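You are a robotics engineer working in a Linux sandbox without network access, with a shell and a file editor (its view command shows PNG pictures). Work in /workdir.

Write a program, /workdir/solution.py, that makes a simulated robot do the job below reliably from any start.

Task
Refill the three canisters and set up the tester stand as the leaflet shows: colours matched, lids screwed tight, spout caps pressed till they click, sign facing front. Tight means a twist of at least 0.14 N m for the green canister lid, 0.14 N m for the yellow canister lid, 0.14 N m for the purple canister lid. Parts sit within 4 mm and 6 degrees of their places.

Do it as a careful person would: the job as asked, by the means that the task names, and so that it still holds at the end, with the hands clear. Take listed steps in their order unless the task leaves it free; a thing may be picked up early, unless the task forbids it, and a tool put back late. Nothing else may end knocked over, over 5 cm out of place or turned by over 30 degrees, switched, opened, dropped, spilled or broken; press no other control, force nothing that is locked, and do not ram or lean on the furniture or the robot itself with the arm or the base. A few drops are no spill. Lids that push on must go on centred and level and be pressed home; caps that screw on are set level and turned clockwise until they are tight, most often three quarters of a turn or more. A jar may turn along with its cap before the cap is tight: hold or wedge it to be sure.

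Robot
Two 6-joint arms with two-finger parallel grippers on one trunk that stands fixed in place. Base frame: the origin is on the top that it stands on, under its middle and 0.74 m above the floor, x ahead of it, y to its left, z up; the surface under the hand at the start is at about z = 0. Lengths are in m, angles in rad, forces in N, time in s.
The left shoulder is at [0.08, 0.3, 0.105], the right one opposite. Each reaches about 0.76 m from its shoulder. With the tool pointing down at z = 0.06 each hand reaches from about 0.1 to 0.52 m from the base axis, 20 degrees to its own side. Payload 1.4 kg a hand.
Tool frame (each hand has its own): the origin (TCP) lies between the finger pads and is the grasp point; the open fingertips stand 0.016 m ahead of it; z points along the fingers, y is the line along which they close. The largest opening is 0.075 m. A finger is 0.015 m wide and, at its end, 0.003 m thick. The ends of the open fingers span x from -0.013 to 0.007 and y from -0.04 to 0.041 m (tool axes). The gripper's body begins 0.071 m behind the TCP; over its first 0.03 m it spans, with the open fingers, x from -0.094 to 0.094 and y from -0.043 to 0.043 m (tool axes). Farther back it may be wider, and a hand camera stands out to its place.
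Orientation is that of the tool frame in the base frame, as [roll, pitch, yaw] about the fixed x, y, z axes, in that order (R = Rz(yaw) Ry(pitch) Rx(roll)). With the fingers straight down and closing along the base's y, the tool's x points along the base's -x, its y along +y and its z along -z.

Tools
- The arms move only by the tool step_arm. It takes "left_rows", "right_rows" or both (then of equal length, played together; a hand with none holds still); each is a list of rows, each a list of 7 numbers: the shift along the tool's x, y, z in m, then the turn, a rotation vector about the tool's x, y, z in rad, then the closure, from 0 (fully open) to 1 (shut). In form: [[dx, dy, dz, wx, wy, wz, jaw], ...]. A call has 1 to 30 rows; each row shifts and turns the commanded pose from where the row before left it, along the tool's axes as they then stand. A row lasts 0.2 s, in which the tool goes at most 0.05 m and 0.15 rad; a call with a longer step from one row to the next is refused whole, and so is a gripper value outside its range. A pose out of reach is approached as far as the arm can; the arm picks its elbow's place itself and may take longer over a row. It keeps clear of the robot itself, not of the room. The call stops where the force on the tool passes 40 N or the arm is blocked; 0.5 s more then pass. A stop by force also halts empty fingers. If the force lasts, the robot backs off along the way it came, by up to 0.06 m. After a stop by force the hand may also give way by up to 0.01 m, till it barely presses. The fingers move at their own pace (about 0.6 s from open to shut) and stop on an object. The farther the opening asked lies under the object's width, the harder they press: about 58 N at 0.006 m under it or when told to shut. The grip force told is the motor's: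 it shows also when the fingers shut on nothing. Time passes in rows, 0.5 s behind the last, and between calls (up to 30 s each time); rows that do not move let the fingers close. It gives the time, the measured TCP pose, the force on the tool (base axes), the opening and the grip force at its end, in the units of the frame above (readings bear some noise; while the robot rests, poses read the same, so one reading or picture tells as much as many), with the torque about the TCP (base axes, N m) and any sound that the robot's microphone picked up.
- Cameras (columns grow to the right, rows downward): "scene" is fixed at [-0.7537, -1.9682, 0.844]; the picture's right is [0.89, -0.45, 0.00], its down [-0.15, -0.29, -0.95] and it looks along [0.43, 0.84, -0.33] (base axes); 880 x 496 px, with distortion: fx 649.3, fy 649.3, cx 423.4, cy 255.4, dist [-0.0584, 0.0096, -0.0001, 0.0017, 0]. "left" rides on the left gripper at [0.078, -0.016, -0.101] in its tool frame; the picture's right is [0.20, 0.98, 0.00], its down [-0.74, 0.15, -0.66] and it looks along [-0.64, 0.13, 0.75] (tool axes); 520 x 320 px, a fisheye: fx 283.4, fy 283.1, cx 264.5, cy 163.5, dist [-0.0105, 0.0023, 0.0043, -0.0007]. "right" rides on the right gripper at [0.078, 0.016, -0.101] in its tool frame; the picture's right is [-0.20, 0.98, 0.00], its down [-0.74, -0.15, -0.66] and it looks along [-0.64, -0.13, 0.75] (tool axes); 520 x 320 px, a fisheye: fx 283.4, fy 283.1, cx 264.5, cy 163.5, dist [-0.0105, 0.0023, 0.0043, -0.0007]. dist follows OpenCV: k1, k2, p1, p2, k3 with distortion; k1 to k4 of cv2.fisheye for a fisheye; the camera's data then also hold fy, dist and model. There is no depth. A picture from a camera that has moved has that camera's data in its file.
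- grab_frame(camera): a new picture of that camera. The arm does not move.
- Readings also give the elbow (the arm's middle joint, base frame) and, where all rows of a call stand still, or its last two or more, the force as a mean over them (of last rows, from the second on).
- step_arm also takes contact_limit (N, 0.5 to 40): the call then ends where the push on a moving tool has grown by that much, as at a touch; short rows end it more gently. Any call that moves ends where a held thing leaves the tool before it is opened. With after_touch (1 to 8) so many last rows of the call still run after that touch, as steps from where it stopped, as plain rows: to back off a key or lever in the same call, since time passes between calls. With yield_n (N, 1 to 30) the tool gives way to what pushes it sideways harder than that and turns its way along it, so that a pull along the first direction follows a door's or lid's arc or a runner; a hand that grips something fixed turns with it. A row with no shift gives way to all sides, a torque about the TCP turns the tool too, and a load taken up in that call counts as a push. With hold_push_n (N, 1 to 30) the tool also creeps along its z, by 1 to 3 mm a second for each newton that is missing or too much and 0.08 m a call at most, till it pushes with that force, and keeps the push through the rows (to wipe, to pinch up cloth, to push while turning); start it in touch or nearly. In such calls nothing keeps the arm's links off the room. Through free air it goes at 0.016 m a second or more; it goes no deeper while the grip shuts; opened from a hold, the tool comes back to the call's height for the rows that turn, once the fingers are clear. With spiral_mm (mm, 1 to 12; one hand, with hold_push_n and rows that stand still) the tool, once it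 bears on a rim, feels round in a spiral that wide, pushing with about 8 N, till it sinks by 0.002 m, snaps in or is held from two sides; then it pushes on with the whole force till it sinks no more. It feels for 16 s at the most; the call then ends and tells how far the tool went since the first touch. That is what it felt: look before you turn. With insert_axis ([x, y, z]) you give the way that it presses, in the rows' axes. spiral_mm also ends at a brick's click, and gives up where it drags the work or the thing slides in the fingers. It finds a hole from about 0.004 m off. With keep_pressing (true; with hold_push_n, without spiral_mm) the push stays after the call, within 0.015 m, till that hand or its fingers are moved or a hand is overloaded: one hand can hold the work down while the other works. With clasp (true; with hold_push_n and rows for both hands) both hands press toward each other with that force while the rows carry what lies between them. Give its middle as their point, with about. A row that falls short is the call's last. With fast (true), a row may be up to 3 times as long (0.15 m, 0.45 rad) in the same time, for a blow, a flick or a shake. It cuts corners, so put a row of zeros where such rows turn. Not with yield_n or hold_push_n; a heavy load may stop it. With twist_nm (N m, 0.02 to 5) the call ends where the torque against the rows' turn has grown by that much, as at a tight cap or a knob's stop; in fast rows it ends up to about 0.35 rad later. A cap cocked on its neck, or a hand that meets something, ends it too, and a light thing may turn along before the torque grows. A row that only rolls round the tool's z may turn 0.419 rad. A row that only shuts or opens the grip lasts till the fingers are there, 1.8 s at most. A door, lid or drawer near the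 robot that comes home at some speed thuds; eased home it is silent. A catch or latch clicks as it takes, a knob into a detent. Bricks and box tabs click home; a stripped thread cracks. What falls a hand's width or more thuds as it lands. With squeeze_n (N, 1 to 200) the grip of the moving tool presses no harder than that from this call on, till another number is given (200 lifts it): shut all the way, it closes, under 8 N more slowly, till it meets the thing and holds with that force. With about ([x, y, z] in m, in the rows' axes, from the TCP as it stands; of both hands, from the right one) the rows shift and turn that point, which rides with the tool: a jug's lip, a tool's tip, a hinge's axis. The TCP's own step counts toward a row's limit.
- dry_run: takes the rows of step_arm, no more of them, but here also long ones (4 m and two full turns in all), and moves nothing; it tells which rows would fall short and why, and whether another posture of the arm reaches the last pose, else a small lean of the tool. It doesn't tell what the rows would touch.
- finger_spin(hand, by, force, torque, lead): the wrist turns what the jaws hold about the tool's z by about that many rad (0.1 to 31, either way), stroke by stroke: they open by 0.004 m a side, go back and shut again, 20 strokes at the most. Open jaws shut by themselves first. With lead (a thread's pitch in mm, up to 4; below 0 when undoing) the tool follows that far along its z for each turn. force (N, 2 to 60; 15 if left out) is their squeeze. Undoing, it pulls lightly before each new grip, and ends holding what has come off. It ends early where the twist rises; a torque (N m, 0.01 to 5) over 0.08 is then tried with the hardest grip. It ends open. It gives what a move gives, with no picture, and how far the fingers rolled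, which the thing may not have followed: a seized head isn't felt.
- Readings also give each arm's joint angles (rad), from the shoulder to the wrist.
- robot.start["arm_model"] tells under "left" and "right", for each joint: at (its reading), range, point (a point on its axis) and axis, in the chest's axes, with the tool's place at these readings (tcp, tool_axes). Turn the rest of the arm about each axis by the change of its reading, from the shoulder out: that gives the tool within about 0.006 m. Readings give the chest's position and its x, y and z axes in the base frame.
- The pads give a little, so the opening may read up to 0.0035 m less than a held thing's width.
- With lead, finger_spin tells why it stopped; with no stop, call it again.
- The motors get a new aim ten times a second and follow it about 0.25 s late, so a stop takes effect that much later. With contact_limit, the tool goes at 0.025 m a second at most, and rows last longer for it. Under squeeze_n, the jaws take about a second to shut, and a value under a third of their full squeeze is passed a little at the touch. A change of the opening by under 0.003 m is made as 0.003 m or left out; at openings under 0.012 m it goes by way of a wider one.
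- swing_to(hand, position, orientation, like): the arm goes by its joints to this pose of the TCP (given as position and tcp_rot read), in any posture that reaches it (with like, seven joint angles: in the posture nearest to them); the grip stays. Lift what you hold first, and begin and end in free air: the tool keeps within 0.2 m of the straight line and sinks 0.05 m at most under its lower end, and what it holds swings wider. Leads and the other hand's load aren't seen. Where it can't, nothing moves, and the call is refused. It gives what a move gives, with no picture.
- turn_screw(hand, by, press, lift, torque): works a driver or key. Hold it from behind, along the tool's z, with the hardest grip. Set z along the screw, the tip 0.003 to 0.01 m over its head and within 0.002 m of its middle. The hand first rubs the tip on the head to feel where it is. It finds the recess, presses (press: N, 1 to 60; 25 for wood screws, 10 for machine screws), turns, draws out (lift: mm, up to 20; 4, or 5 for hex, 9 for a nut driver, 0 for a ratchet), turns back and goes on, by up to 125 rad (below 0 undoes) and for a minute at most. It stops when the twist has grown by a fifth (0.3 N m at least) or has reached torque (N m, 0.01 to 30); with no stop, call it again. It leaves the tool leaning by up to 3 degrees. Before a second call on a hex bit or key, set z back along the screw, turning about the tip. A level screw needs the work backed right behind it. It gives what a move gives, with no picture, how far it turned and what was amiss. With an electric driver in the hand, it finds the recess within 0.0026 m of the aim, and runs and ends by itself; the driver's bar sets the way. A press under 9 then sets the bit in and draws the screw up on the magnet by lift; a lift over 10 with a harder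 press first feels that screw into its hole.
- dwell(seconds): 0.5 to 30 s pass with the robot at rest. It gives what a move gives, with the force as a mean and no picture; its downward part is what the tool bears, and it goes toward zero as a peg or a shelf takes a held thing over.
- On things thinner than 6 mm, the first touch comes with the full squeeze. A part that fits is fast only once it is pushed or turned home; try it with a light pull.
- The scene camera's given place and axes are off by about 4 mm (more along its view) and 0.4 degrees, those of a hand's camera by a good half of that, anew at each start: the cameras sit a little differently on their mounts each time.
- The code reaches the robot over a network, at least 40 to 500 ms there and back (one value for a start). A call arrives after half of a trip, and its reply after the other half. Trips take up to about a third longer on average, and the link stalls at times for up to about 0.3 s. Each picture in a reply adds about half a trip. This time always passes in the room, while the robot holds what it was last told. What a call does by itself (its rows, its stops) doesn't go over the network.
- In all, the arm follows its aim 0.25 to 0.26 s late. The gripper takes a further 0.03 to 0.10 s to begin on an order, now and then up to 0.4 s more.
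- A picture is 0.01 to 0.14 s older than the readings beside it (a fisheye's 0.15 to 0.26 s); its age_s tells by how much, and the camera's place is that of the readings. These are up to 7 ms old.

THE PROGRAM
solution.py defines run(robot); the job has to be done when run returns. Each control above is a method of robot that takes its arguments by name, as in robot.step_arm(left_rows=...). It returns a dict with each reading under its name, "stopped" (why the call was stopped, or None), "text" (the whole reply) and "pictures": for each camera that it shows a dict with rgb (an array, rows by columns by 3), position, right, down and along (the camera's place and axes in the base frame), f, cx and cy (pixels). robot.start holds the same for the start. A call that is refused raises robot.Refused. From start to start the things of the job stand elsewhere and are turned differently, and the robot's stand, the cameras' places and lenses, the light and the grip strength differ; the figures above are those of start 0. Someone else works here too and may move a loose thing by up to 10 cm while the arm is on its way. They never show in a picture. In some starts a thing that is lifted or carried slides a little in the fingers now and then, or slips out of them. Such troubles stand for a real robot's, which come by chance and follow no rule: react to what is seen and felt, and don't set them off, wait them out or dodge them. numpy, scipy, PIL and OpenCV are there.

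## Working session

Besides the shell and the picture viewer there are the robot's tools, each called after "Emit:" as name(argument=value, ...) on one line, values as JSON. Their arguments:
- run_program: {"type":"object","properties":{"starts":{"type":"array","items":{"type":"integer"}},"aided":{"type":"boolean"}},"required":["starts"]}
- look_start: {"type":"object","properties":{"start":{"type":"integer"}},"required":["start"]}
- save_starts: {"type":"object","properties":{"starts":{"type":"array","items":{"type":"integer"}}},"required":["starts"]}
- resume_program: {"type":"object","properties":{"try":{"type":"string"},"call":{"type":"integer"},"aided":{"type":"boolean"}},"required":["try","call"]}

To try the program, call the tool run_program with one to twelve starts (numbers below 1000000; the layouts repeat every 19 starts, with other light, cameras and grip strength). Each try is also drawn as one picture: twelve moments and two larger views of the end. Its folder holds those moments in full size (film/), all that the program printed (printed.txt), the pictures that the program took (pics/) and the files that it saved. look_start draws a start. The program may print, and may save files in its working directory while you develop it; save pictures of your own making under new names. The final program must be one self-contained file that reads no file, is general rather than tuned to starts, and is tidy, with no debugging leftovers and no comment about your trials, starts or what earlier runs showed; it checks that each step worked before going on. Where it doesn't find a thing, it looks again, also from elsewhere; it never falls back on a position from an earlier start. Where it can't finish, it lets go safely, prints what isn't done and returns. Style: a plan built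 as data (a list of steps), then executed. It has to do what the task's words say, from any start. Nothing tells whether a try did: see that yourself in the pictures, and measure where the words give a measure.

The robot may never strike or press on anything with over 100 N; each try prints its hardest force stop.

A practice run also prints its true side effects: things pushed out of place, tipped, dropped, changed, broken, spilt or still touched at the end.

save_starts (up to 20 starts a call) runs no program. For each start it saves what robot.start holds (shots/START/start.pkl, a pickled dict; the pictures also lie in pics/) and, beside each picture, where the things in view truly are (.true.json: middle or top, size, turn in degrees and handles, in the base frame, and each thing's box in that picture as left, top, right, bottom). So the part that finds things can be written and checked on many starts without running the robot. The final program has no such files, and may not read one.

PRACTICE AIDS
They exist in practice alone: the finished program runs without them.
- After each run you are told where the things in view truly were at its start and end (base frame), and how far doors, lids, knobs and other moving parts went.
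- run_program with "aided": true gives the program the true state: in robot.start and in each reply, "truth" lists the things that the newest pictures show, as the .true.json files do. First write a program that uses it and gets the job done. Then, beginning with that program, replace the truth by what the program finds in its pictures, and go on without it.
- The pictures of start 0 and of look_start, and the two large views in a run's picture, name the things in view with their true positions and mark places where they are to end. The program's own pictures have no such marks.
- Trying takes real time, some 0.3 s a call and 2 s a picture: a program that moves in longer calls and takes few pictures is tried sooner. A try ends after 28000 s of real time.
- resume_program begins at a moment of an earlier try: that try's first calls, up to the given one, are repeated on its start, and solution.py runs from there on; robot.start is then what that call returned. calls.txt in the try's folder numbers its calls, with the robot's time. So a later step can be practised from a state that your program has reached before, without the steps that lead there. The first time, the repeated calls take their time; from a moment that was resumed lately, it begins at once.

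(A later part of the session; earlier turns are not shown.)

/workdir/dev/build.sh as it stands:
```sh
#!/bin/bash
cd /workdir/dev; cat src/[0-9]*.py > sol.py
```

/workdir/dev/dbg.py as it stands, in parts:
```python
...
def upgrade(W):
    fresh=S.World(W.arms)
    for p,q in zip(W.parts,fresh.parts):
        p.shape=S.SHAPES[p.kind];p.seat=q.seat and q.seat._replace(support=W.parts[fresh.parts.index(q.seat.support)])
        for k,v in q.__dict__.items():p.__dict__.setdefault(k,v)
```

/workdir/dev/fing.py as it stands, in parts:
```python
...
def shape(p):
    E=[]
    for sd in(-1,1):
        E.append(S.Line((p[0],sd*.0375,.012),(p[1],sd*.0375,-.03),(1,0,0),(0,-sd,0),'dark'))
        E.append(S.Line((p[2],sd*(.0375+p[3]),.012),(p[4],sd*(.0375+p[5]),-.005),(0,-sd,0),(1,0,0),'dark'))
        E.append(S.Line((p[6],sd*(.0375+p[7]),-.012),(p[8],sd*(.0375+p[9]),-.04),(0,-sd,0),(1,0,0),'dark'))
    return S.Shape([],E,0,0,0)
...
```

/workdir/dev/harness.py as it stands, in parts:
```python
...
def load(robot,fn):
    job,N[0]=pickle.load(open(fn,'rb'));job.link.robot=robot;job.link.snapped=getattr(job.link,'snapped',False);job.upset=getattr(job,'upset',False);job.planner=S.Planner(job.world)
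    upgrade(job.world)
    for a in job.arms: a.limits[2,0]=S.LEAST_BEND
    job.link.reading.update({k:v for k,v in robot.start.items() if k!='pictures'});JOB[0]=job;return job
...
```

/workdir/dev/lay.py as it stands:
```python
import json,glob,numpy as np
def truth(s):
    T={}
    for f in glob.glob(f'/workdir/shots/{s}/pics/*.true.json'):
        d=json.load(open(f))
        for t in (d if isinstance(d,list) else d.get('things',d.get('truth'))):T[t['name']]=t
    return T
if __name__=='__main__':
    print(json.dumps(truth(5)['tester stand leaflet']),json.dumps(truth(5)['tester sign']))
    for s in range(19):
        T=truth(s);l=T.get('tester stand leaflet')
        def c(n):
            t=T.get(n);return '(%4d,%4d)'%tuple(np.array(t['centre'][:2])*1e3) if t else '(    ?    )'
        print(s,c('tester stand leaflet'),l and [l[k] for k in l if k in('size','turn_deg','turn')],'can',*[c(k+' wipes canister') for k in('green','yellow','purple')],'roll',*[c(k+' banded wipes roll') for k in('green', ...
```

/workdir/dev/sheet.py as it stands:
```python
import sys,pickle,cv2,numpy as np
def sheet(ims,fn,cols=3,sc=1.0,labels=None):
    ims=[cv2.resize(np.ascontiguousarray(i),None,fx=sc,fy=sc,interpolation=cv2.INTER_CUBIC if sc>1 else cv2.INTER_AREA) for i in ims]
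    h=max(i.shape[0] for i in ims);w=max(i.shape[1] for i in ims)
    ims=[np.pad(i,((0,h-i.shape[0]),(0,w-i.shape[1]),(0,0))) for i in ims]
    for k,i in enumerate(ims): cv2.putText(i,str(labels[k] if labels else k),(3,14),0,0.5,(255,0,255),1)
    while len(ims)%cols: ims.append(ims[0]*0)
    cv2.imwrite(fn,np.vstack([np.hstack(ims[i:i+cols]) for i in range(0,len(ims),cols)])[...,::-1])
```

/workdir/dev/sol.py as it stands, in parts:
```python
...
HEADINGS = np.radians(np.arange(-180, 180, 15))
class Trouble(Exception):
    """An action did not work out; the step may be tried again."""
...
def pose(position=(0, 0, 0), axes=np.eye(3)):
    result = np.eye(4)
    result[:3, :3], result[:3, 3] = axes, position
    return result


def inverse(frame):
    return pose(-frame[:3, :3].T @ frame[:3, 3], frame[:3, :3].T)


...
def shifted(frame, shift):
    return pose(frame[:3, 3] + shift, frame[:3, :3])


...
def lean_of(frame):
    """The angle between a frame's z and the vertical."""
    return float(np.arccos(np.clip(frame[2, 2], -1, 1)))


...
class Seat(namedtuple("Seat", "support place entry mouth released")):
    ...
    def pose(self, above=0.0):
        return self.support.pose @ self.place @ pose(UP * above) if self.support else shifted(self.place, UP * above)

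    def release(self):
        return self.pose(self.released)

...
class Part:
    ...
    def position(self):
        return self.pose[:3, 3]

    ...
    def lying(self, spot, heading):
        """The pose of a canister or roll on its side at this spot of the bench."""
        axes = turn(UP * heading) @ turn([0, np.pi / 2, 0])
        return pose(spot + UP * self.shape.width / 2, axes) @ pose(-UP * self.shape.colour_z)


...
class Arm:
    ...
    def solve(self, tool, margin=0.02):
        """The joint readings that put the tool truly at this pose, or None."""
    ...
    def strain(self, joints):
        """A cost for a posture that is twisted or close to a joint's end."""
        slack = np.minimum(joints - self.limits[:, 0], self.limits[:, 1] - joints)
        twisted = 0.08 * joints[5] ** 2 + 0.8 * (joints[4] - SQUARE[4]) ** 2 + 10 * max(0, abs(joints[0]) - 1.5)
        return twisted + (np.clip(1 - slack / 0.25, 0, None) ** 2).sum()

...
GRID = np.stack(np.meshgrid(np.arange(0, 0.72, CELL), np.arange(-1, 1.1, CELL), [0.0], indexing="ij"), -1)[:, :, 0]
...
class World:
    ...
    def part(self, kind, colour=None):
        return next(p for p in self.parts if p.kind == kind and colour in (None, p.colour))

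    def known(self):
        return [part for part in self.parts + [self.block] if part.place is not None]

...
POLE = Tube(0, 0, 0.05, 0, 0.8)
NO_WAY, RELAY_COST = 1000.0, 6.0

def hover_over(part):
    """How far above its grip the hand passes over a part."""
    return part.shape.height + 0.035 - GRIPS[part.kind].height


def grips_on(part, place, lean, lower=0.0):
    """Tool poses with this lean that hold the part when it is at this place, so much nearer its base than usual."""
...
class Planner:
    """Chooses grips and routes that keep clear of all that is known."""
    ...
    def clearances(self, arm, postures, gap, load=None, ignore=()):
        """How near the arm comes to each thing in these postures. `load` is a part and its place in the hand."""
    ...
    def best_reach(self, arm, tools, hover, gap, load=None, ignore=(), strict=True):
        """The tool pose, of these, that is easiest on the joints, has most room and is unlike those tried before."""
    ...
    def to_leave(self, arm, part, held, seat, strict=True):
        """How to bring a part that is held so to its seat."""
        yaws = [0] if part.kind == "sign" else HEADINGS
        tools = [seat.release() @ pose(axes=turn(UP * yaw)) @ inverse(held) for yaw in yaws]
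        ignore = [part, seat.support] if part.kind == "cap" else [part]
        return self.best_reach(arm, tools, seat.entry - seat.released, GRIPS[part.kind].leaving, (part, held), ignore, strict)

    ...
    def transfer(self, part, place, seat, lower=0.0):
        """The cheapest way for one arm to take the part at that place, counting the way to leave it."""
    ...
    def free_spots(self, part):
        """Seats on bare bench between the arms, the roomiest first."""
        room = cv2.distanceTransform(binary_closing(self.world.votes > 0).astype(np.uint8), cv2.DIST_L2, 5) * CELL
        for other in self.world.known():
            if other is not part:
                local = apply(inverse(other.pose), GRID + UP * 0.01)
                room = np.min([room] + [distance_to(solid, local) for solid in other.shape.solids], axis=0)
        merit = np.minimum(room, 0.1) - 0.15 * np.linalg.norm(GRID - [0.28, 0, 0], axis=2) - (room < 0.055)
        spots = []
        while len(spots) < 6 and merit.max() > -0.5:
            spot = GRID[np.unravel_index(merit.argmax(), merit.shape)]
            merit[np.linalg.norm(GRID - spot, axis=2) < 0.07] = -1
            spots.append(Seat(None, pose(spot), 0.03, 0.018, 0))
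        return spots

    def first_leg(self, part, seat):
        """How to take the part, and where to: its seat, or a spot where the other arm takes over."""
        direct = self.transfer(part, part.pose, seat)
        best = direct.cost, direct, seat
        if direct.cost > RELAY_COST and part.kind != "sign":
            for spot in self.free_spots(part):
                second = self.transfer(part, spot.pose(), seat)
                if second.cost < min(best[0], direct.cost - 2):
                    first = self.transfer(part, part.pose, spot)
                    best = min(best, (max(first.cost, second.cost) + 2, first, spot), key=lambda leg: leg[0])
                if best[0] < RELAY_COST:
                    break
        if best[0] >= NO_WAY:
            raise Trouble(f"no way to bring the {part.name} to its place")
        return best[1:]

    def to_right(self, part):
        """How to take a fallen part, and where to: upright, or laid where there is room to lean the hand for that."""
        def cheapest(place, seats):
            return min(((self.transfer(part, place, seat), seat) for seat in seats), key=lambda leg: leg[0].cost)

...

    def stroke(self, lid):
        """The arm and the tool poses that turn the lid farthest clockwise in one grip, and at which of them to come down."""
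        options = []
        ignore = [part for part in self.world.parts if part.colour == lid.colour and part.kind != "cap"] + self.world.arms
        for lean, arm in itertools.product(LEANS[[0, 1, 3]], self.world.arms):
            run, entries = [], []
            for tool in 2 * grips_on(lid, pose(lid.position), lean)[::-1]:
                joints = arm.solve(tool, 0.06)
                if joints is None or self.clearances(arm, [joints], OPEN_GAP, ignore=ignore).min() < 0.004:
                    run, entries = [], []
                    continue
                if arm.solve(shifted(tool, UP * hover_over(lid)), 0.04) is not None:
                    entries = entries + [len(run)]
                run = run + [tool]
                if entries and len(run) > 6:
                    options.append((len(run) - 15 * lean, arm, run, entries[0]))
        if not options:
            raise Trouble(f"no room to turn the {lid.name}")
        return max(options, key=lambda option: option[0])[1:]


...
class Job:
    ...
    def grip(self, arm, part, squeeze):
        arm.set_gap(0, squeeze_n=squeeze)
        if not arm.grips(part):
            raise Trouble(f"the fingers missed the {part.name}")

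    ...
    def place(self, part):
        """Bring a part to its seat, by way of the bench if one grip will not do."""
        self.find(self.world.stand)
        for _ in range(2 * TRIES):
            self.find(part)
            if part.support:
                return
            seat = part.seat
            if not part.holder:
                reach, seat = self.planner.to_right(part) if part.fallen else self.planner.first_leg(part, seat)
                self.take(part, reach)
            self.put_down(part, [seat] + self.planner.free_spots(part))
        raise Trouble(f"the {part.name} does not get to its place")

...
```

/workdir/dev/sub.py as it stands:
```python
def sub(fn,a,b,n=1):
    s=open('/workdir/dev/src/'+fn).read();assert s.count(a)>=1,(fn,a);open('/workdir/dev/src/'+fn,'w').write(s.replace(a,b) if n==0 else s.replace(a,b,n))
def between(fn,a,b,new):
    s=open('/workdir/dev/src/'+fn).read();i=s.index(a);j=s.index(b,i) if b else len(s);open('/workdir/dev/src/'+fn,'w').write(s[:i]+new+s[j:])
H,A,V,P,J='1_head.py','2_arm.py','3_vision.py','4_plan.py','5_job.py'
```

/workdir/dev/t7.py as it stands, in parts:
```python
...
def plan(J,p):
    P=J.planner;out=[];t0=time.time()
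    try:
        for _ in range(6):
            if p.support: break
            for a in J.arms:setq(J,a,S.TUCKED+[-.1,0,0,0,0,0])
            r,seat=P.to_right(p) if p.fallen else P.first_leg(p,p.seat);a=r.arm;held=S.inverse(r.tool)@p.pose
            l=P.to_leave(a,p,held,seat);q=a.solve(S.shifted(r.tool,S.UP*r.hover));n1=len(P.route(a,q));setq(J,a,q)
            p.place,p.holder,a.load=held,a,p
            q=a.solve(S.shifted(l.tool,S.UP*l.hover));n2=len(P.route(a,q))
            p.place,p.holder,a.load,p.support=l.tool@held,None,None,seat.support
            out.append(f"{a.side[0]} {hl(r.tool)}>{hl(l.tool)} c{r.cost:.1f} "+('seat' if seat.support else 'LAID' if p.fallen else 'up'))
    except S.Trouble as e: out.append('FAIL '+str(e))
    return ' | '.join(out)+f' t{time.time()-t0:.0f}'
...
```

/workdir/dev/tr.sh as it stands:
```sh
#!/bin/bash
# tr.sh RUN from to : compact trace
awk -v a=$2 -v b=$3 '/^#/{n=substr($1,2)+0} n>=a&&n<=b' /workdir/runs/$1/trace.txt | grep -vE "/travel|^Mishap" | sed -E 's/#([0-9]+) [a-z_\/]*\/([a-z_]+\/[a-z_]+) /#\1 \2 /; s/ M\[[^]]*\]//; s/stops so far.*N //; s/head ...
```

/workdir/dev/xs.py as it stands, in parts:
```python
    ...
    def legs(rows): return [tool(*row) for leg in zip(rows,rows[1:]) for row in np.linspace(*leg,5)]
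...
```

```bash
cd /workdir/dev; ./tr.sh 041_start32 125 200 170 | head -90; ls ../runs/041_start32/ck*; cat > t11.py <<'EOF'
from dbg import *
import glob,sys
j=pickle.load(open(sorted(glob.glob(f'/workdir/runs/{sys.argv[1]}/ck*.pkl'))[-1],'rb'))[0];W=j.world;upgrade(W);P=S.Planner(W);p=W.part(sys.argv[2],sys.argv[3])
for q in W.known(): print(q.name,q.position.round(3),round(np.degrees(S.lean_of(q.pose))),q.support and q.support.name)
print(P.transfer(p,p.pose,p.seat)[:2])
for lean in S.LEANS:
  for a in W.arms:
    r=P.best_reach(a,S.grips_on(p,p.pose,lean),S.hover_over(p),.075,ignore=[p])
    print(round(np.degrees(lean)),a.side,round(r.cost,1),r.tool is not None and round(P.to_leave(a,p,S.inverse(r.tool)@p.pose,p.seat).cost,1))
EOF
python3 t11.py 041_start32 lid yellow
```

```text
#125 look r d1.4/0.29 [ sta ylid gcan ycan yrol] seat[ 3.1 1.5 35.2] tilt[-0.4 1.2] held[-3.1 -0.4 2.6] true[0.339, 0.025, 0.096] tilt1
#126 let_go/set_gap 1 r p[337.7 22.8 121.3] F[2. 2. 1.] g58.2/0.0 
#127 look r d0.4/0.05 [ sta ylid gcan ycan yrol] seat[-0.  0.1 0. ] tilt[0. 0.] true[0.335, 0.025, 0.061] tilt0
#128 rise/move 2 r p[335.3 20.4 187.1] F[-4. -5. -3.] g58.2/0.1 
#129 look r d3.2/0.28 [glid ylid gcan ycan yrol] seat[ 0.  0.1 -0. ] tilt[0. 0.] true[0.335, 0.025, 0.061] tilt0
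== place ['yellow roll'] after call 129 t=176
#131 look r d3.4/0.47 [yrol] true[0.444, -0.027, 0.051] tilt0
#132 approach/move 2 r p[442.3 -30.1 77. ] F[6. 4. 1.] g72.3/0.1 
#133 steer/move 1 r p[441.5 -30.6 81.4] F[ 1. 2. -1.] g72.3/0.1 
#134 steer/move 1 r p[439.6 -31.9 85.4] F[5. 4. 1.] g72.3/0.0 
#135 look r d0.7/0.21 [gcan ycan yrol] true[0.444, -0.027, 0.051] tilt0
#136 steer/move 1 r p[436.9 -32.1 84.5] F[ 3. 2. -0.] g72.3/0.0 
#137 steer/move 1 r p[437.3 -31.9 84. ] F[3. 1. 2.] g72.3/0.2 
#138 grip/set_gap 1 {'squeeze_n': 14} r p[436.9 -32.1 83.5] F[2. 2. 1.] g42.9/17.2 
#139 rise/move 2 r p[438.3 -34.5 152. ] F[-1. -1. -1.] g27.0/0.2 stopped in row 2 (right hand): the held thing left the tool; the commanded pose is now the measured one
!! TROUBLE the right arm was stopped in row 2 (right hand): the held thing left the tool; the commanded pose is now the measured one
#140 attempt/recover dwell {'seconds': 0.5} l p[322.8 323.6 405.4] F[1. 0. 0.] g66.8/0.1 
#140 attempt/recover dwell {'seconds': 0.5} r p[437.7 -33.8 152.9] F[2. 1. 1.] g11.2/0.0 
#141 recover/set_gap 1 r p[437.8 -33.7 152. ] F[ 0. -1. -0.] g74.6/0.1 
#142 attempt/recover 1 r p[438. -33.5 152.5] F[-5. -4. -3.] g74.6/0.0 
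#143 rise/move 2 r p[410.1 -52.2 191.2] F[4. 2. 2.] g74.6/0.0 
#145 look r d1.4/1.27 [ sta ylid plid gcan ycan pcan prol gcap rsig yrol] true[0.448, -0.032, 0.051] tilt0
#148 look l d4.0/0.40 [] true[0.448, -0.032, 0.051] tilt0
!! TROUBLE the yellow roll is not where it was
#149 attempt/recover dwell {'seconds': 0.5} l p[448.4 -30.1 152.3] F[-4. 3. -2.] g71.8/0.2 
#149 attempt/recover dwell {'seconds': 0.5} r p[ 307.4 -322.5 393.4] F[ 0. 2. -1.] g74.6/0.2 
#150 attempt/recover 1 l p[452.7 -31.1 157.2] F[ 4. -3. 1.] g71.8/0.1 
#151 rise/move 2 l p[428.2 -10.8 193.5] F[ 4. -4. 3.] g71.8/0.0 
#154 look r d1.7/0.46 [ sta ylid plid gcan ycan pcan prol gcap rsig yrol] true[0.448, -0.032, 0.051] tilt0
#157 look l d3.0/0.56 [ sta ycan pcan yrol gcap ycap pcap] true[0.448, -0.032, 0.051] tilt0
#158 approach/move 2 l p[446. -37.2 89.3] F[ 3. -1. 1.] g71.8/0.0 
#159 steer/move 1 l p[439.1 -31.7 65.7] F[ 4. -4. 0.] g71.8/0.1 
#160 steer/move 1 l p[442.2 -31.1 81. ] F[-0. -1. -2.] g71.8/0.0 
#161 look l d5.2/0.93 [ sta gcan ycan pcan yrol ycap] true[0.448, -0.032, 0.051] tilt0
#162 steer/move 1 l p[440.6 -35.2 82.1] F[-0. 1. -0.] g71.8/0.0 
#163 steer/move 1 l p[443. -32.4 83.1] F[ 1. -1. -0.] g71.8/0.0 
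#164 grip/set_gap 1 {'squeeze_n': 14} l p[443. -32.4 83.1] F[ 0. -1. -1.] g43.2/8.7 
#165 rise/move 2 l p[442.3 -32.6 151.9] F[-6. 5. -3.] g43.2/8.9 
#166 look l d2.0/0.68 [ sta ycan pcan yrol gcap ycap pcap] held[ 3. -0.1 9.8] true[0.448, -0.032, 0.121] tilt1
#168 look l d4.0/0.28 [pcan yrol gcap ycap pcap] seat[ -1.7  1.7 112.3] tilt[0.3 0.1] held[ 2.9 -0. 10.1] true[0.338, -0.067, 0.171] tilt1
#169 steer/move 1 l p[335.7 -69.2 195. ] F[ 2. -3. 2.] g43.2/9.3 
#170 steer/move 1 l p[332.1 -69.6 191.6] F[ 4. -6. 4.] g43.2/8.8 
#171 look l d1.4/0.53 [ sta gcan ycan pcan yrol gcap ycap pcap] seat[-1.4 -0. 93.8] tilt[ 1.1 -0.2] held[ 2.9 -0. 10.3] true[0.337, -0.07, 0.155] tilt1
#172 steer/move 1 l p[332.3 -68.7 194.6] F[ 3. -4. 3.] g43.2/9.1 
#173 insert/move 2 {'contact_limit': 10} l p[332.2 -68.4 126.1] F[ 2. -3. 1.] g43.2/8.8 
#174 look l d1.5/0.33 [ sta gcan ycan pcan gcap ycap pcap] seat[-0.1 -0.8 32.2] tilt[-0.1 0.1] held[ 2.9 -0. 10.3] true[0.336, -0.07, 0.092] tilt0
#175 let_go/set_gap 1 l p[331.3 -69.7 130.2] F[ 2. -3. 2.] g58.2/0.2 
#176 look l d0.9/0.14 [ sta gcan ycan pcan gcap ycap pcap] seat[ 0.  0.1 -0. ] tilt[-0. -0.] true[0.335, -0.072, 0.061] tilt0
#177 rise/move 2 l p[331.5 -69.9 202.3] F[-3. 4. -3.] g58.2/0.0 
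#178 look l d1.5/0.68 [ycan pcan ycap pcap] seat[ 0.  0.1 -0. ] tilt[-0. -0.] true[0.335, -0.072, 0.061] tilt0
== place ['purple roll'] after call 178 t=252
#181 look r d2.9/0.30 [ sta ylid plid gcan ycan pcan prol gcap ycap pcap rsig] true[0.163, -0.202, 0.051] tilt0
#182 approach/move 2 r p[ 151.8 -204.3  86.6] F[1. 1. 2.] g74.6/0.1 
#183 steer/move 1 r p[ 154. -200.8  81.1] F[-1. -0. 2.] g74.6/0.0 
#184 look r d1.9/0.50 [ sta ylid pcan prol gcap ycap rsig] true[0.163, -0.202, 0.051] tilt0
#185 steer/move 1 r p[ 153. -201.2  80.6] F[-1. 0. 0.] g74.6/0.2 
#186 steer/move 1 r p[ 153.9 -201.2  80.5] F[-1. 0. 0.] g74.6/0.0 
#187 grip/set_gap 1 {'squeeze_n': 14} r p[ 155. -200.4  80.9] F[-0. -2. -0.] g43.4/16.4 
#188 rise/move 2 r p[ 154.1 -197.6 138.9] F[-0. -1. -4.] g43.4/16.7 
#189 look r d4.3/0.44 [ sta ylid plid gcan pcan prol gcap ycap pcap rsig] held[-0.9 -0.2 5.9] true[0.162, -0.2, 0.109] tilt0
#191 look r d2.6/0.51 [ sta ylid gcan ycan pcan prol ycap] seat[ 3.6  0.7 118.7] tilt[-1.8 -0.7] held[-0.9 -0.2 5.7] true[0.336, -0.167, 0.179] tilt1
#192 steer/move 1 r p[ 326. -169.  190.2] F[-3. -1. -3.] g43.4/16.4 
#193 steer/move 1 r p[ 329.1 -167.6 189.6] F[ 1. 1. -0.] g43.4/16.3 
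#194 look r d1.2/0.63 [ sta ylid gcan ycan pcan prol ycap] seat[-2.3 -1.7 98. ] tilt[0.7 0.9] held[-1. -0.2 5.8] true[0.334, -0.166, 0.16] tilt1
#195 steer/move 1 r p[ 328.3 -167.  184.3] F[2. 2. 0.] g43.4/16.8 
#196 steer/move 1 r p[ 328.1 -168.1 186.3] F[ 1. 1. -1.] g43.4/16.9 
#197 insert/move 2 {'contact_limit': 10} r p[ 326.5 -166.9 126.5] F[2. 1. 1.] g43.4/16.8 
#198 look r d1.3/0.29 [ sta ylid gcan ycan pcan] seat[ 0.2 1. 37. ] tilt[-0.3 -0.5] held[-1. -0.2 5.8] true[0.335, -0.166, 0.098] tilt0
#199 let_go/set_gap 1 r p[ 328.5 -167.  128.4] F[2. 1. 1.] g58.2/0.0 
#200 look r d0.4/0.07 [ sta ylid gcan ycan pcan] seat[ 0. -0. -0.] tilt[0. 0.] true[0.336, -0.164, 0.061] tilt0
../runs/041_start32/ck0000.pkl
../runs/041_start32/ck0037.pkl
../runs/041_start32/ck0060.pkl
../runs/041_start32/ck0083.pkl
../runs/041_start32/ck0107.pkl
../runs/041_start32/ck0129.pkl
../runs/041_start32/ck0178.pkl
../runs/041_start32/ck0202.pkl
../runs/041_start32/ck0224.pkl
../runs/041_start32/ck0284.pkl
../runs/041_start32/ck0291.pkl
stand [ 0.333 -0.072 -0.   ] 0 None
green lid [0.336 0.024 0.092] 0 green canister
yellow lid [ 0.329  0.151 -0.   ] 0 None
purple lid [0.184 0.121 0.   ] 0 None
green canister [0.334 0.024 0.006] 0 stand
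yellow canister [ 0.333 -0.072  0.006] 0 stand
purple canister [ 0.33  -0.167  0.006] 0 stand
green roll [0.334 0.024 0.01 ] 0 green canister
yellow roll [ 0.334 -0.071  0.01 ] 0 yellow canister
purple roll [ 0.33  -0.167  0.01 ] 0 purple canister
green cap [ 0.258 -0.27   0.   ] 0 None
yellow cap [ 0.384 -0.421  0.   ] 0 None
purple cap [ 0.238 -0.436 -0.   ] 0 None
sign [ 0.16  -0.068  0.005] 0 None
block [ 0.16  -0.068 -0.   ] 0 None
(1000.0, None)
0 left 0.0 1000.0
0 right 1000.0 False
10 left 0.0 1000.0
10 right 1000.0 False
-10 left 0.0 1000.0
-10 right 1000.0 False
20 left 1000.0 False
20 right 1000.0 False
-20 left 1000.0 False
-20 right 1000.0 False
30 left 1000.0 False
30 right 1000.0 False
-30 left 1000.0 False
-30 right 1000.0 False
38 left 1000.0 False
38 right 1000.0 False
```

```bash
cd /workdir/dev; cat >> t11.py <<'EOF'
for s in P.free_spots(p):
    print(s.place[:2,3].round(2),P.transfer(p,p.pose,s).cost,P.transfer(p,s.pose(),p.seat).cost)
names=['bench','wall','ahead','pole','own']+[q.name for q in W.known() if q is not p for _ in q.shape.solids]
for a in W.arms:
  for lean in S.LEANS[:3]:
    for t in S.grips_on(p,p.seat.release(),lean):
        q=[a.solve(S.shifted(t,S.UP*h),.07) for h in (0,.0235)]
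        if any(x is None for x in q): continue
        r=P.clearances(a,q,.075,ignore=[p,*W.arms])
        print(a.side,round(np.degrees(lean)),q[0].round(2),round(a.strain(q[0]),1),{n:round(float(v),3) for n,v in zip(names,r) if v<.004})
EOF
python3 t11.py 041_start32 lid yellow | tail -n +33 | head -60; python3 - <<'EOF'
import pickle
L=pickle.load(open('/workdir/runs/041_start32/log.pkl','rb'))
for l in L:
    if 156<=l[0]<=173 and l[1]=='step_arm': print(l[0],l[3]['left_joint angles'],[[round(x*1e3,1) for x in r[:6]] for r in l[2].get('left_rows',[])][-2:])
EOF
```

```text
[0.3  0.29] 0.0050141935265084585 1000.0
[0.37 0.29] 0.005020652424424733 1000.0
[0.45 0.01] 1.7694382823664614 1000.0
[0.28 0.36] 0.004962209833832239 1000.0
[ 0.4  -0.31] 1000.0 1.9974979053230093
[0.35 0.36] 0.004875883657784758 1000.0
right 0 [0.58 0.27 1.55 1.33 1.57 1.82] 0.3 {}
right 0 [0.57 0.32 1.49 1.34 1.57 1.55] 0.2 {}
right 0 [0.58 0.36 1.43 1.36 1.57 1.29] 0.2 {}
right 0 [ 0.82  0.37  1.41  1.36  1.58 -1.35] 0.2 {}
right 0 [ 0.82  0.32  1.47  1.34  1.58 -1.6 ] 0.3 {}
right 0 [ 0.82  0.28  1.53  1.33  1.58 -1.87] 0.4 {}
right 10 [0.66 0.33 1.45 1.34 1.74 1.37] 0.2 {}
right 10 [0.66 0.33 1.44 1.3  1.73 1.11] 0.1 {}
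right 10 [0.66 0.34 1.44 1.26 1.71 0.85] 0.1 {}
right 10 [0.67 0.34 1.44 1.23 1.67 0.6 ] 0.0 {}
right 10 [0.68 0.34 1.44 1.21 1.64 0.35] 0.0 {}
right 10 [0.69 0.34 1.44 1.2  1.6  0.1 ] 0.0 {}
right 10 [ 0.7   0.34  1.44  1.2   1.55 -0.15] 0.0 {}
right 10 [ 0.71  0.34  1.44  1.21  1.51 -0.4 ] 0.0 {}
right 10 [ 0.72  0.34  1.44  1.23  1.48 -0.65] 0.0 {}
right 10 [ 0.73  0.34  1.44  1.26  1.44 -0.9 ] 0.1 {}
right 10 [ 0.73  0.34  1.44  1.29  1.42 -1.16] 0.1 {}
right 10 [ 0.74  0.33  1.44  1.34  1.41 -1.42] 0.2 {}
right -10 [0.5  0.24 1.63 1.24 1.4  1.74] 0.3 {}
right -10 [0.49 0.32 1.52 1.31 1.39 1.47] 0.2 {}
right -10 [ 0.9   0.34  1.5   1.32  1.75 -1.52] 0.2 {}
right -10 [ 0.9   0.25  1.61  1.25  1.75 -1.79] 0.3 {}
156 [0.642, 0.693, 0.0, 0.841, 1.14, 1.354, -0.367] [[-0.9, -15.9, 23.0, 41.7, 27.7, 43.5], [-0.9, -16.0, 23.4, 41.3, 27.7, 43.6]]
158 [0.663, 0.686, 0.0, 1.084, 0.906, 1.339, -0.368] [[9.1, -9.0, 27.7, 24.3, 0.0, 14.6], [16.4, 1.0, 29.3, -0.0, 0.0, 0.0]]
159 [0.663, 0.681, 0.0, 1.176, 0.853, 1.337, -0.37] [[9.0, -0.8, 3.9, -0.6, 3.0, -4.3]]
160 [0.658, 0.654, 0.0, 1.169, 0.855, 1.337, -0.37] [[-9.3, 2.3, -12.7, -14.5, -27.1, 1.9]]
162 [0.656, 0.653, 0.0, 1.152, 0.86, 1.339, -0.368] [[-2.6, 5.4, -4.4, -11.8, -7.8, -7.8]]
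163 [0.649, 0.651, 0.0, 1.152, 0.86, 1.34, -0.368] [[1.9, 3.3, -0.6, -4.4, 3.3, -7.2]]
164 [0.649, 0.651, 0.0, 1.152, 0.86, 1.34, -0.368] [[0.0, 0.0, 0.0, 0.0, 0.0, 0.0]]
165 [0.649, 0.681, 0.0, 0.831, 1.133, 1.34, -0.367] [[-15.4, -0.5, -26.3, 0.0, -0.0, -0.0], [-15.4, -0.5, -26.3, 0.0, -0.0, -0.0]]
167 [0.908, 0.511, 0.0, 0.881, 1.258, 1.583, 0.068] [[2.0, 0.0, 20.1, -4.3, 42.6, 0.7], [2.2, 0.0, 20.3, -4.3, 42.6, 0.7]]
169 [0.909, 0.508, 0.0, 0.939, 1.208, 1.59, 0.073] [[3.3, -1.7, 8.9, -3.8, -5.3, -1.9]]
170 [0.915, 0.49, 0.0, 0.981, 1.183, 1.588, 0.075] [[2.0, -2.1, -1.0, 3.2, -9.8, 2.1]]
172 [0.915, 0.471, 0.0, 0.995, 1.168, 1.592, 0.082] [[-1.6, 0.3, -3.2, 0.1, -18.6, -4.4]]
173 [0.916, 0.414, 0.0, 1.354, 0.871, 1.592, 0.084] [[16.6, 0.3, 28.5, 1.3, 0.8, 1.5], [16.6, 0.3, 28.5, 1.3, 0.8, 1.5]]
```

```bash
cd /workdir/dev; cat tplan.py; cat > e5.py <<'EOF'
from sub import *
sub(P,'''(room < 0.055)
        spots = []
        while len(spots) < 6 and merit.max() > -0.5:''','''(room < 0.045)
        spots = []
        while len(spots) < 60 and merit.max() > -0.5:''')
sub(P,"axis=2) < 0.07] = -1","axis=2) < 0.045] = -1")
EOF
python3 e5.py; ./build.sh; cat > t12.py <<'EOF'
from dbg import *
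import glob,sys,time
j=pickle.load(open(sorted(glob.glob(f'/workdir/runs/{sys.argv[1]}/ck*.pkl'))[-1],'rb'))[0];W=j.world;upgrade(W);P=S.Planner(W);p=W.part(sys.argv[2],sys.argv[3])
t=time.time()
for s in P.free_spots(p):
    print(s.place[:2,3].round(2),round(P.transfer(p,p.pose,s).cost,1),round(P.transfer(p,s.pose(),p.seat).cost,1),end=' | ')
print(time.time()-t)
EOF
python3 t12.py 041_start32 lid yellow
```

```text
from dbg import *
import lay,sys
SY={1:-.17,2:-.17,10:-.17,0:-.07,3:-.07,12:-.07,13:-.07,17:-.07,15:-.02,6:.08,16:.08,18:.13,7:.33}
def make(s):
    st=pickle.load(open(f'../shots/{s}/start.pkl','rb'));J=S.Job(FakeRobot(st));W=J.world;T=lay.truth(s);sy=SY.get(s,.03)
    W.stand.place=S.pose([.336,sy,0]);G=S.GRID
    lf=T.get('tester stand leaflet',{'centre':[.59,sy]})['centre']
    W.votes[:]=1;W.votes[(G[...,1]>sy+.6)|((G[...,0]>lf[0]-.097)&(abs(G[...,1]-lf[1])<.21))]=-1
    for p in W.parts[1:]:
        t=T.get(tname(p))
        if t is None:t={'centre':[.19,sy,0],'yaw':-90} if p.kind=='sign' else {'centre':[.16,sy-.42,0]}
        p.place=S.pose([*t['centre'][:2],.005 if p.kind=='sign' else 0],S.turn(S.UP*np.radians(t['yaw']+90)) if p.kind=='sign' else np.eye(3))
    W.block.place=S.shifted(W.sign.place,-S.UP*.005)
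    return J
def setq(J,a,q): J.link.reading[a.side+'_joint angles']=list(np.insert(q,2,0))
def hl(t): return '%4d/%3d'%(np.degrees(np.arctan2(t[0,1],t[1,1])*-1),np.degrees(np.arcsin(-t[2,0])))
if __name__=='__main__':
  for s in map(int,sys.argv[1:]):
    J=make(s);W=J.world;P=J.planner;print('layout',s);t0=time.time()
    for kind in('canister','roll','lid','cap','sign'):
      out=[]
      for c in (S.COLOURS if kind!='sign' else [None]):
        p=W.part(kind,c)
        try:
          while p.support is None:
            for a in J.arms:setq(J,a,S.TUCKED+[-.1,0,0,0,0,0])
            r,seat=P.first_leg(p,p.seat);a=r.arm;held=S.inverse(r.tool)@p.pose
            l=P.to_leave(a,p,held,seat);q=a.solve(S.shifted(r.tool,S.UP*r.hover));n1=len(P.route(a,q));setq(J,a,q)
            p.place,p.holder,a.load=held,a,p
            q=a.solve(S.shifted(l.tool,S.UP*l.hover));n2=len(P.route(a,q))
            p.place,p.holder,a.load,p.support=seat.pose(),None,None,seat.support
            out.append(f"{a.side[0]} {hl(r.tool)}>{hl(l.tool)[:4]} c{r.cost:.1f} {n1}/{n2}"+(' RELAY' if not seat.support else ''))
        except S.Trouble as e:
          out.append('FAIL '+str(e));seat=p.seat;p.place,p.holder,a.load,p.support=seat.pose(),None,None,seat.support
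      print('  ',kind[:4],' | '.join(out))
    print('   t',round(time.time()-t0,1))
[0.3  0.29] 0.0 1000.0 | [0.35 0.29] 0.0 1000.0 | [0.4  0.31] 0.0 1000.0 | [0.29 0.34] 0.0 1000.0 | [0.34 0.34] 0.0 1000.0 | [0.45 0.01] 1.8 1000.0 | [ 0.4  -0.31] 1000.0 2.0 | [0.1  0.05] 0.9 2.2 | [0.39 0.36] 0.0 1000.0 | [0.28 0.39] 0.0 1000.0 | [0.33 0.39] 0.0 1000.0 | [0.24 0.21] 0.0 1000.0 | [ 0.35 -0.32] 1000.0 2.0 | [0.27 0.25] 0.0 1000.0 | [0.23 0.41] 0.0 1000.0 | [0.39 0.26] 0.0 1000.0 | [0.43 0.39] 0.0 1000.0 | [0.38 0.41] 0.0 1000.0 | [ 0.07 -0.08] 0.6 6.3 | [0.07 0.09] 1.4 2.2 | [0.21 0.04] 0.8 3.1 | [0.28 0.44] 0.1 1000.0 | [0.33 0.44] 0.1 1000.0 | [0.19 0.44] 0.2 1000.0 | [ 0.46 -0.04] 1000.0 5.1 | [0.07 0.14] 0.0 2.2 | [ 0.07 -0.14] 1.2 2.0 | [0.59 0.16] 1000.0 1000.0 | [0.47 0.42] 0.1 1000.0 | [0.42 0.44] 0.1 1000.0 | [0.53 0.14] 1000.0 1000.0 | [ 0.43 -0.26] 1000.0 2.4 | [ 0.3  -0.36] 1000.0 2.0 | [0.15 0.05] 0.0 2.0 | [ 0.11 -0.46] 1000.0 2.0 | [ 0.5  -0.46] 1000.0 2.3 | [ 0.2  -0.16] 1.0 2.1 | [0.52 0.44] 1.6 1000.0 | [ 0.43 -0.2 ] 1000.0 2.7 | [ 0.14 -0.5 ] 1000.0 2.0 | [ 0.32 -0.52] 1000.0 2.0 | [0.09 0.  ] 1000.0 6.7 | [0.42 0.2 ] 0.0 1000.0 | [0.62 0.2 ] 1000.0 1000.0 | [ 0.55 -0.46] 1000.0 3.7 | [ 0.47 -0.51] 1000.0 2.1 | [ 0.18 -0.29] 1000.0 2.0 | [ 0.37 -0.54] 1000.0 2.0 | [0.19 0.21] 0.1 4.2 | [ 0.18 -0.54] 1000.0 2.0 | [0.44 0.34] 0.1 1000.0 | [ 0.42 -0.54] 1000.0 2.1 | [0.14 0.21] 0.1 1000.0 | [ 0.1  -0.53] 1000.0 2.0 | [0.24 0.36] 0.0 1000.0 | [ 0.52 -0.51] 1000.0 3.3 | [ 0.23 -0.55] 1000.0 2.0 | [0.32 0.24] 0.0 1000.0 | [ 0.24 -0.35] 1000.0 2.0 | [ 0.14 -0.57] 1000.0 2.0 | 43.21442270278931
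```

```bash
cd /workdir/dev; python3 - <<'EOF'
from dbg import *
K=pickle.load(open('/workdir/runs/041_start32/klog.pkl','rb'))
for k in K:
    if 146<=k[0]<=173 and k[1]=='left': print(k[0],k[2].round(3),None if k[3] is None else ((k[2]-k[3])*1e3).round(0),k[5])
L=pickle.load(open('/workdir/runs/041_start32/log.pkl','rb'))
for l in L:
    if l[0] in(156,158,159): print(l[3]['text'])
EOF
```

```text
147 [0.709 0.731 0.745 1.204 1.751 0.374] [ 15.  18. -34. -17.  29.  31.] [-1.5, 2.7, -1.4]
149 [0.709 0.737 0.74  1.204 1.751 0.374] [ 15.  16. -33. -17.  30.  34.] [-4.2, 3.4, -1.8]
150 [0.705 0.752 0.698 1.216 1.751 0.37 ] [ 21.  16. -36. -18.  37.  41.] [3.5, -2.8, 1.3]
151 [0.707 0.623 0.764 1.276 1.751 0.37 ] [ 21.  21. -18. -45.  37.  39.] [4.4, -4.0, 2.6]
152 [-0.096 -0.442  1.347  1.093  1.576  0.007] [ 30.   9.   3. -37.  43.  52.] [0.8, -2.2, 3.5]
156 [ 0.642  0.693  0.841  1.14   1.354 -0.367] [ 16.  -8.   6. -27.  49.  46.] [-1.0, -0.1, -0.3]
158 [ 0.663  0.686  1.084  0.906  1.339 -0.368] [ 15.  17. -52.   3.  49.  46.] [2.7, -1.1, 0.6]
159 [ 0.663  0.681  1.176  0.853  1.337 -0.37 ] [ 18.  35. -28.  -8.  47.  43.] [3.9, -3.5, 0.5]
160 [ 0.658  0.654  1.169  0.855  1.337 -0.37 ] [ 16.  29. -16. -16.  44.  40.] [-0.2, -0.8, -2.5]
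162 [ 0.656  0.653  1.152  0.86   1.339 -0.368] [ 32.  35. -13. -16.  41.  40.] [-0.1, 0.6, -0.3]
163 [ 0.649  0.651  1.152  0.86   1.34  -0.368] [ 32.  32. -13. -18.  40.  39.] [1.0, -1.2, -0.4]
164 [ 0.649  0.651  1.152  0.86   1.34  -0.368] [ 32.  32. -13. -18.  40.  39.] [0.4, -1.0, -0.7]
165 [ 0.649  0.681  0.831  1.133  1.34  -0.367] [ 34.  15. -12. -21.  40.  41.] [-5.6, 4.7, -3.3]
167 [0.908 0.511 0.881 1.258 1.583 0.068] [ 24.  15.  -3. -29.  34.  37.] [-1.2, 2.9, -3.5]
169 [0.909 0.508 0.939 1.208 1.59  0.073] [ 16.  23. -19. -17.  34.  36.] [2.1, -2.9, 1.9]
170 [0.915 0.49  0.981 1.183 1.588 0.075] [ 17.  30. -17. -17.  32.  36.] [3.6, -5.7, 3.8]
172 [0.915 0.471 0.995 1.168 1.592 0.082] [ 18.  34. -21. -10.  36.  36.] [2.7, -3.9, 2.8]
173 [0.916 0.414 1.354 0.871 1.592 0.084] [ 17.  35. -13. -17.  38.  39.] [2.5, -2.9, 0.8]
time: 231.2
left_position: [0.4504, -0.0171, 0.1444]
left_tcp_rot: [-3.122, 0.511, 2.086]
left_contact_force: [-1.0, -0.1, -0.3]
left_wrist_torque: [0.09, 0.04, 0.05]
left_finger_gap: 0.0718
left_grip_force: 0.1
left_joint angles: [0.642, 0.693, 0.0, 0.841, 1.14, 1.354, -0.367]
left_elbow: [0.2111, 0.187, 0.3079]
right_position: [0.3189, -0.3257, 0.3972]
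right_tcp_rot: [-3.121, 1.124, 3.061]
right_contact_force: [-0.2, 1.7, -1.2]
right_wrist_torque: [0.0, 0.05, -0.04]
right_finger_gap: 0.0746
right_grip_force: 0.0
right_joint angles: [-0.089, -0.447, 0.0, 1.356, 1.108, 1.583, -0.005]
right_elbow: [-0.0341, -0.292, 0.3431]
left joints allow a turn about the tool's z of: [1.571, -2.443]
chest position: [-0.0, -0.0002, 0.1048]
chest axes: [[1.0, 0.0, 0.0], [0.0, 1.0, 0.0], [0.0, 0.0, 1.0]]
time: 232.6
left_position: [0.448, -0.0324, 0.0877]
left_tcp_rot: [-3.108, 0.516, 2.063]
left_contact_force: [2.7, -1.1, 0.6]
left_wrist_torque: [0.07, 0.04, -0.01]
left_finger_gap: 0.0718
left_grip_force: 0.0
left_joint angles: [0.663, 0.686, 0.0, 1.084, 0.906, 1.339, -0.368]
left_elbow: [0.207, 0.185, 0.309]
right_position: [0.3189, -0.3257, 0.3973]
right_tcp_rot: [-3.121, 1.124, 3.061]
right_contact_force: [1.0, -0.5, -1.1]
right_wrist_torque: [-0.05, 0.01, -0.03]
right_finger_gap: 0.0746
right_grip_force: 0.1
right_joint angles: [-0.089, -0.447, 0.0, 1.356, 1.108, 1.583, -0.003]
right_elbow: [-0.0341, -0.292, 0.3431]
left joints allow a turn about the tool's z of: [1.571, -2.443]
chest position: [-0.0, -0.0002, 0.1048]
chest axes: [[1.0, 0.0, 0.0], [0.0, 1.0, 0.0], [0.0, 0.0, 1.0]]
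time: 233.4
left_position: [0.4407, -0.0263, 0.064]
left_tcp_rot: [-3.091, 0.485, 2.07]
left_contact_force: [3.9, -3.5, 0.5]
left_wrist_torque: [0.05, 0.02, 0.03]
left_finger_gap: 0.0718
left_grip_force: 0.1
left_joint angles: [0.663, 0.681, 0.0, 1.176, 0.853, 1.337, -0.37]
left_elbow: [0.2069, 0.1851, 0.3099]
right_position: [0.319, -0.3255, 0.3973]
right_tcp_rot: [-3.121, 1.124, 3.061]
right_contact_force: [0.2, -0.2, -0.7]
right_wrist_torque: [-0.03, 0.01, -0.02]
right_finger_gap: 0.0746
right_grip_force: 0.1
right_joint angles: [-0.091, -0.447, 0.0, 1.356, 1.108, 1.583, -0.003]
right_elbow: [-0.0341, -0.292, 0.3431]
left joints allow a turn about the tool's z of: [1.571, -2.443]
chest position: [-0.0, -0.0002, 0.1048]
chest axes: [[1.0, 0.0, 0.0], [0.0, 1.0, 0.0], [0.0, 0.0, 1.0]]
```

```bash
cd /workdir/dev; cat > e5.py <<'EOF'
from sub import *
between(P,'''    def first_leg(self''','''    def stroke(self''','''    def legs(self, part):
        """Ways to move the part on, each as cost, grip and goal: to its seat, or upright if it has fallen,
        and then to free spots where a hand can take a better grip."""
        spots = self.free_spots(part)
        goals, stops = [part.seat], [(spot, 0) for spot in spots if part.kind != "sign"]
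        if part.fallen:
            goals = spots
            stops = [(spot._replace(place=part.lying(spot.place[:3, 3], heading)), lower)
                     for spot, heading, lower in itertools.product(spots[:8], HEADINGS[::3], (0.03, 0, 0.055))]
        for goal in goals:
            reach = self.transfer(part, part.pose, goal)
            yield reach.cost, reach, goal
        for stop, lower in stops:
            reach = self.transfer(part, part.pose, stop, lower)
            if reach.cost < NO_WAY:
                onward = min(self.transfer(part, stop.pose(), goal).cost for goal in goals[::8])
                yield max(reach.cost, onward) + REGRIP_COST, reach, stop

    def first_leg(self, part):
        """How to take the part, and where to: the first way that is easy, or else the cheapest."""
        best = (NO_WAY,)
        for leg in self.legs(part):
            best = min(best, leg, key=lambda each: each[0])
            if best[0] < EASY:
                break
        if best[0] >= NO_WAY:
            raise Trouble(f"no way to bring the {part.name} to its place")
        return best[1:]

''')
sub(P,"NO_WAY, RELAY_COST = 1000.0, 6.0","NO_WAY, EASY, REGRIP_COST = 1000.0, 6.0, 2.0")
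sub(J,"self.planner.to_right(part) if part.fallen else self.planner.first_leg(part, seat)","self.planner.first_leg(part)")
sub(P,"0.15 * np.linalg.norm(GRID - [0.28, 0, 0], axis=2)","np.linalg.norm((GRID - [0.28, 0, 0]) * [0.15, 0.25, 0], axis=2)")
EOF
python3 e5.py; ./build.sh; sed -i 's/P.to_right(p) if p.fallen else P.first_leg(p,p.seat)/P.first_leg(p)/' t7.py; sed -i 's/P.first_leg(p,p.seat)/P.first_leg(p)/' tplan.py; (timeout 550 python3 t7.py 1 16 > /tmp/a.txt &  timeout 550 python3 t7.py 2 16 > /tmp/b.txt; wait); cat /tmp/a.txt /tmp/b.txt
```

```text
8 yellow roll [ 0.31 -0.18] [ 1.  -0.3] l  -16/ 38>-135/ 36 c3.9 LAID | r   45/ 29> -59/-59 c3.4 up | l  -75/ 20> -45/ 19 c2.0 seat t17
18 green canister [0.33 0.34] [ 0.2 -1. ] l  100/  0>   0/  0 c1.9 LAID | l -180/-20> -29/ 70 c1.4 up | l  -59/ 29> -15/ 29 c0.9 seat t9
9 yellow roll [0.43 0.03] [-0.2  1. ] l  -80/ 20>  60/-70 c3.6 up | l -119/ 29> -45/ 29 c2.5 seat t5
6 yellow canister [0.34 0.54] [ 1.  -0.2] l  -10/ 20>-135/ 19 c0.9 LAID | r   45/ 20> -59/-70 c2.1 up | r   59/ 20>  59/ 19 c0.7 seat t17
11 green roll [ 0.17 -0.22] [ 0.2 -1. ] r  -78/-29>  75/ 60 c3.5 up | l  -75/ 20> -30/ 20 c1.9 seat t2
8 green canister [0.46 0.29] [-0.4 -0.9] l   64/-10>  45/ -9 c2.7 LAID | r   45/ 29> -45/-59 c2.4 up | l  -75/ 10> -30/  9 c0.4 seat t14
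10 yellow roll [ 0.43 -0.01] [0.7 0.7] FAIL no way to bring the yellow roll to its place t6
14 yellow canister [0.42 0.33] [ 0.7 -0.7] l  -48/ 38> -90/ 36 c1.5 LAID | r   90/ 38> -30/-52 c1.8 up | l  -75/ 10> -45/ 10 c0.8 seat t15
5 yellow roll [ 0.42 -0.03] [0.1 1. ] l  -96/ 38>  15/-52 c5.3 up | FAIL no clear route for the left arm t5
1 yellow canister [0.43 0.08] [-1.   0.2] l  -13/ 29>  29/-60 c1.6 up | r  -29/-10> -75/ -9 c1.0 seat t2
6 yellow roll [ 0.31 -0.27] [ 1.  -0.3] r  -17/-10> -45/ -9 c3.6 LAID | r  135/ 20> -59/-70 c1.9 up | r   59/ 29>  60/ 29 c2.4 seat t17
18 purple canister [0.3  0.37] [0.8 0.6] l   35/  0>-135/  0 c3.2 LAID | r   45/ 38> 135/-52 c1.8 up | r   29/ 20>  44/ 20 c0.7 seat t11
0 green roll [ 0.45 -0.22] [0.6 0.8] FAIL no clear route for the right arm t9
1 yellow canister [0.5  0.19] [ 0.8 -0.7] l  -41/ 10> -45/  9 c0.4 LAID | r  135/ 38> -15/-51 c2.9 up | r  -29/-10> -74/ -9 c1.0 seat t15
2 green roll [ 0.23 -0.5 ] [-0.7  0.7] r  -41/ 29> -45/-60 c4.4 up | r   75/ 20>  45/ 19 c1.9 seat t3
2 green canister [0.3  0.02] [-0.9 -0.4] l -156/-20> -75/ 70 c2.3 up | r   59/ 10>  44/ 10 c0.5 seat t3
15 green roll [ 0.19 -0.32] [0.1 1. ] r  -97/ 20>-135/-70 c6.0 up | r  -29/ 29>  60/ 29 c2.4 seat t8
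18 green canister [0.25 0.3 ] [-0.8 -0.6] l   35/ 38>-165/-52 c2.8 up | l  -59/ 29> -14/ 29 c0.9 seat t1
5 yellow roll [0.45 0.04] [-0.  1.] l  -89/ 20> 105/-70 c5.0 up | l  -14/ 20> -45/ 19 c2.0 seat t2
1 yellow canister [0.48 0.17] [-0.8 -0.6] l   39/ 29>  29/-59 c1.8 up | r  -29/-10> -75/ -9 c1.0 seat t2
15 green roll [ 0.19 -0.22] [-0.8  0.5] r  -32/ 10>  90/  9 c2.0 LAID | FAIL no clear route for the right arm t18
8 purple canister [0.52 0.27] [-0.9 -0.4] l   23/ 38>  45/-52 c5.8 up | r  -29/-20> -59/-20 c1.3 seat t4
15 green roll [ 0.11 -0.16] [ 0. -1.] FAIL no clear route for the left arm t24
1 yellow canister [0.44 0.09] [1.  0.3] l   16/ 10> -45/  9 c1.7 LAID | r  135/ 38> -15/-51 c2.9 up | r  -29/-10> -74/ -9 c1.0 seat t16
11 purple roll [ 0.32 -0.18] [0.9 0.4] r   21/  0> -45/  0 c3.3 LAID | r  135/ 20> -45/-70 c4.7 up | r  -29/-29> 165/-30 c3.1 seat t13
2 purple canister [0.38 0.13] [ 0.1 -1. ] r   97/ 38> 165/-52 c2.5 up | r   45/ 29>   0/ 30 c0.9 seat t1
5 purple roll [ 0.41 -0.23] [-0.3  1. ] r  107/  0>  45/  0 c1.4 LAID | FAIL no clear route for the left arm t31
12 yellow canister [0.4  0.34] [-1.   0.2] l  -13/ 38>  45/-52 c2.0 up | r   75/ 10>  45/  9 c0.4 seat t3
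15 purple roll [ 0.11 -0.08] [-1.  -0.3] r   16/  0> 135/  0 c0.2 LAID | r  135/ 38> -30/-52 c2.7 up | r   45/ 20>  29/ 20 c2.0 seat t28
18 yellow canister [0.44 0.42] [ 0.7 -0.8] l  131/ -9>   0/ -8 c2.4 LAID | l -180/-20> -29/ 70 c1.4 up | r   29/ 29>  59/ 29 c0.9 seat t6
8 yellow roll [ 0.34 -0.38] [-0.5  0.9] r  121/-29>  75/ 60 c1.3 up | l  -75/ 20> -45/ 20 c2.0 seat t1
10 yellow canister [0.45 0.1 ] [-0.8 -0.6] l   39/ 10>   0/  9 c0.7 LAID | r -180/-20>  45/ 70 c1.0 up | r   59/ 10>  29/ 10 c0.6 seat t7
```

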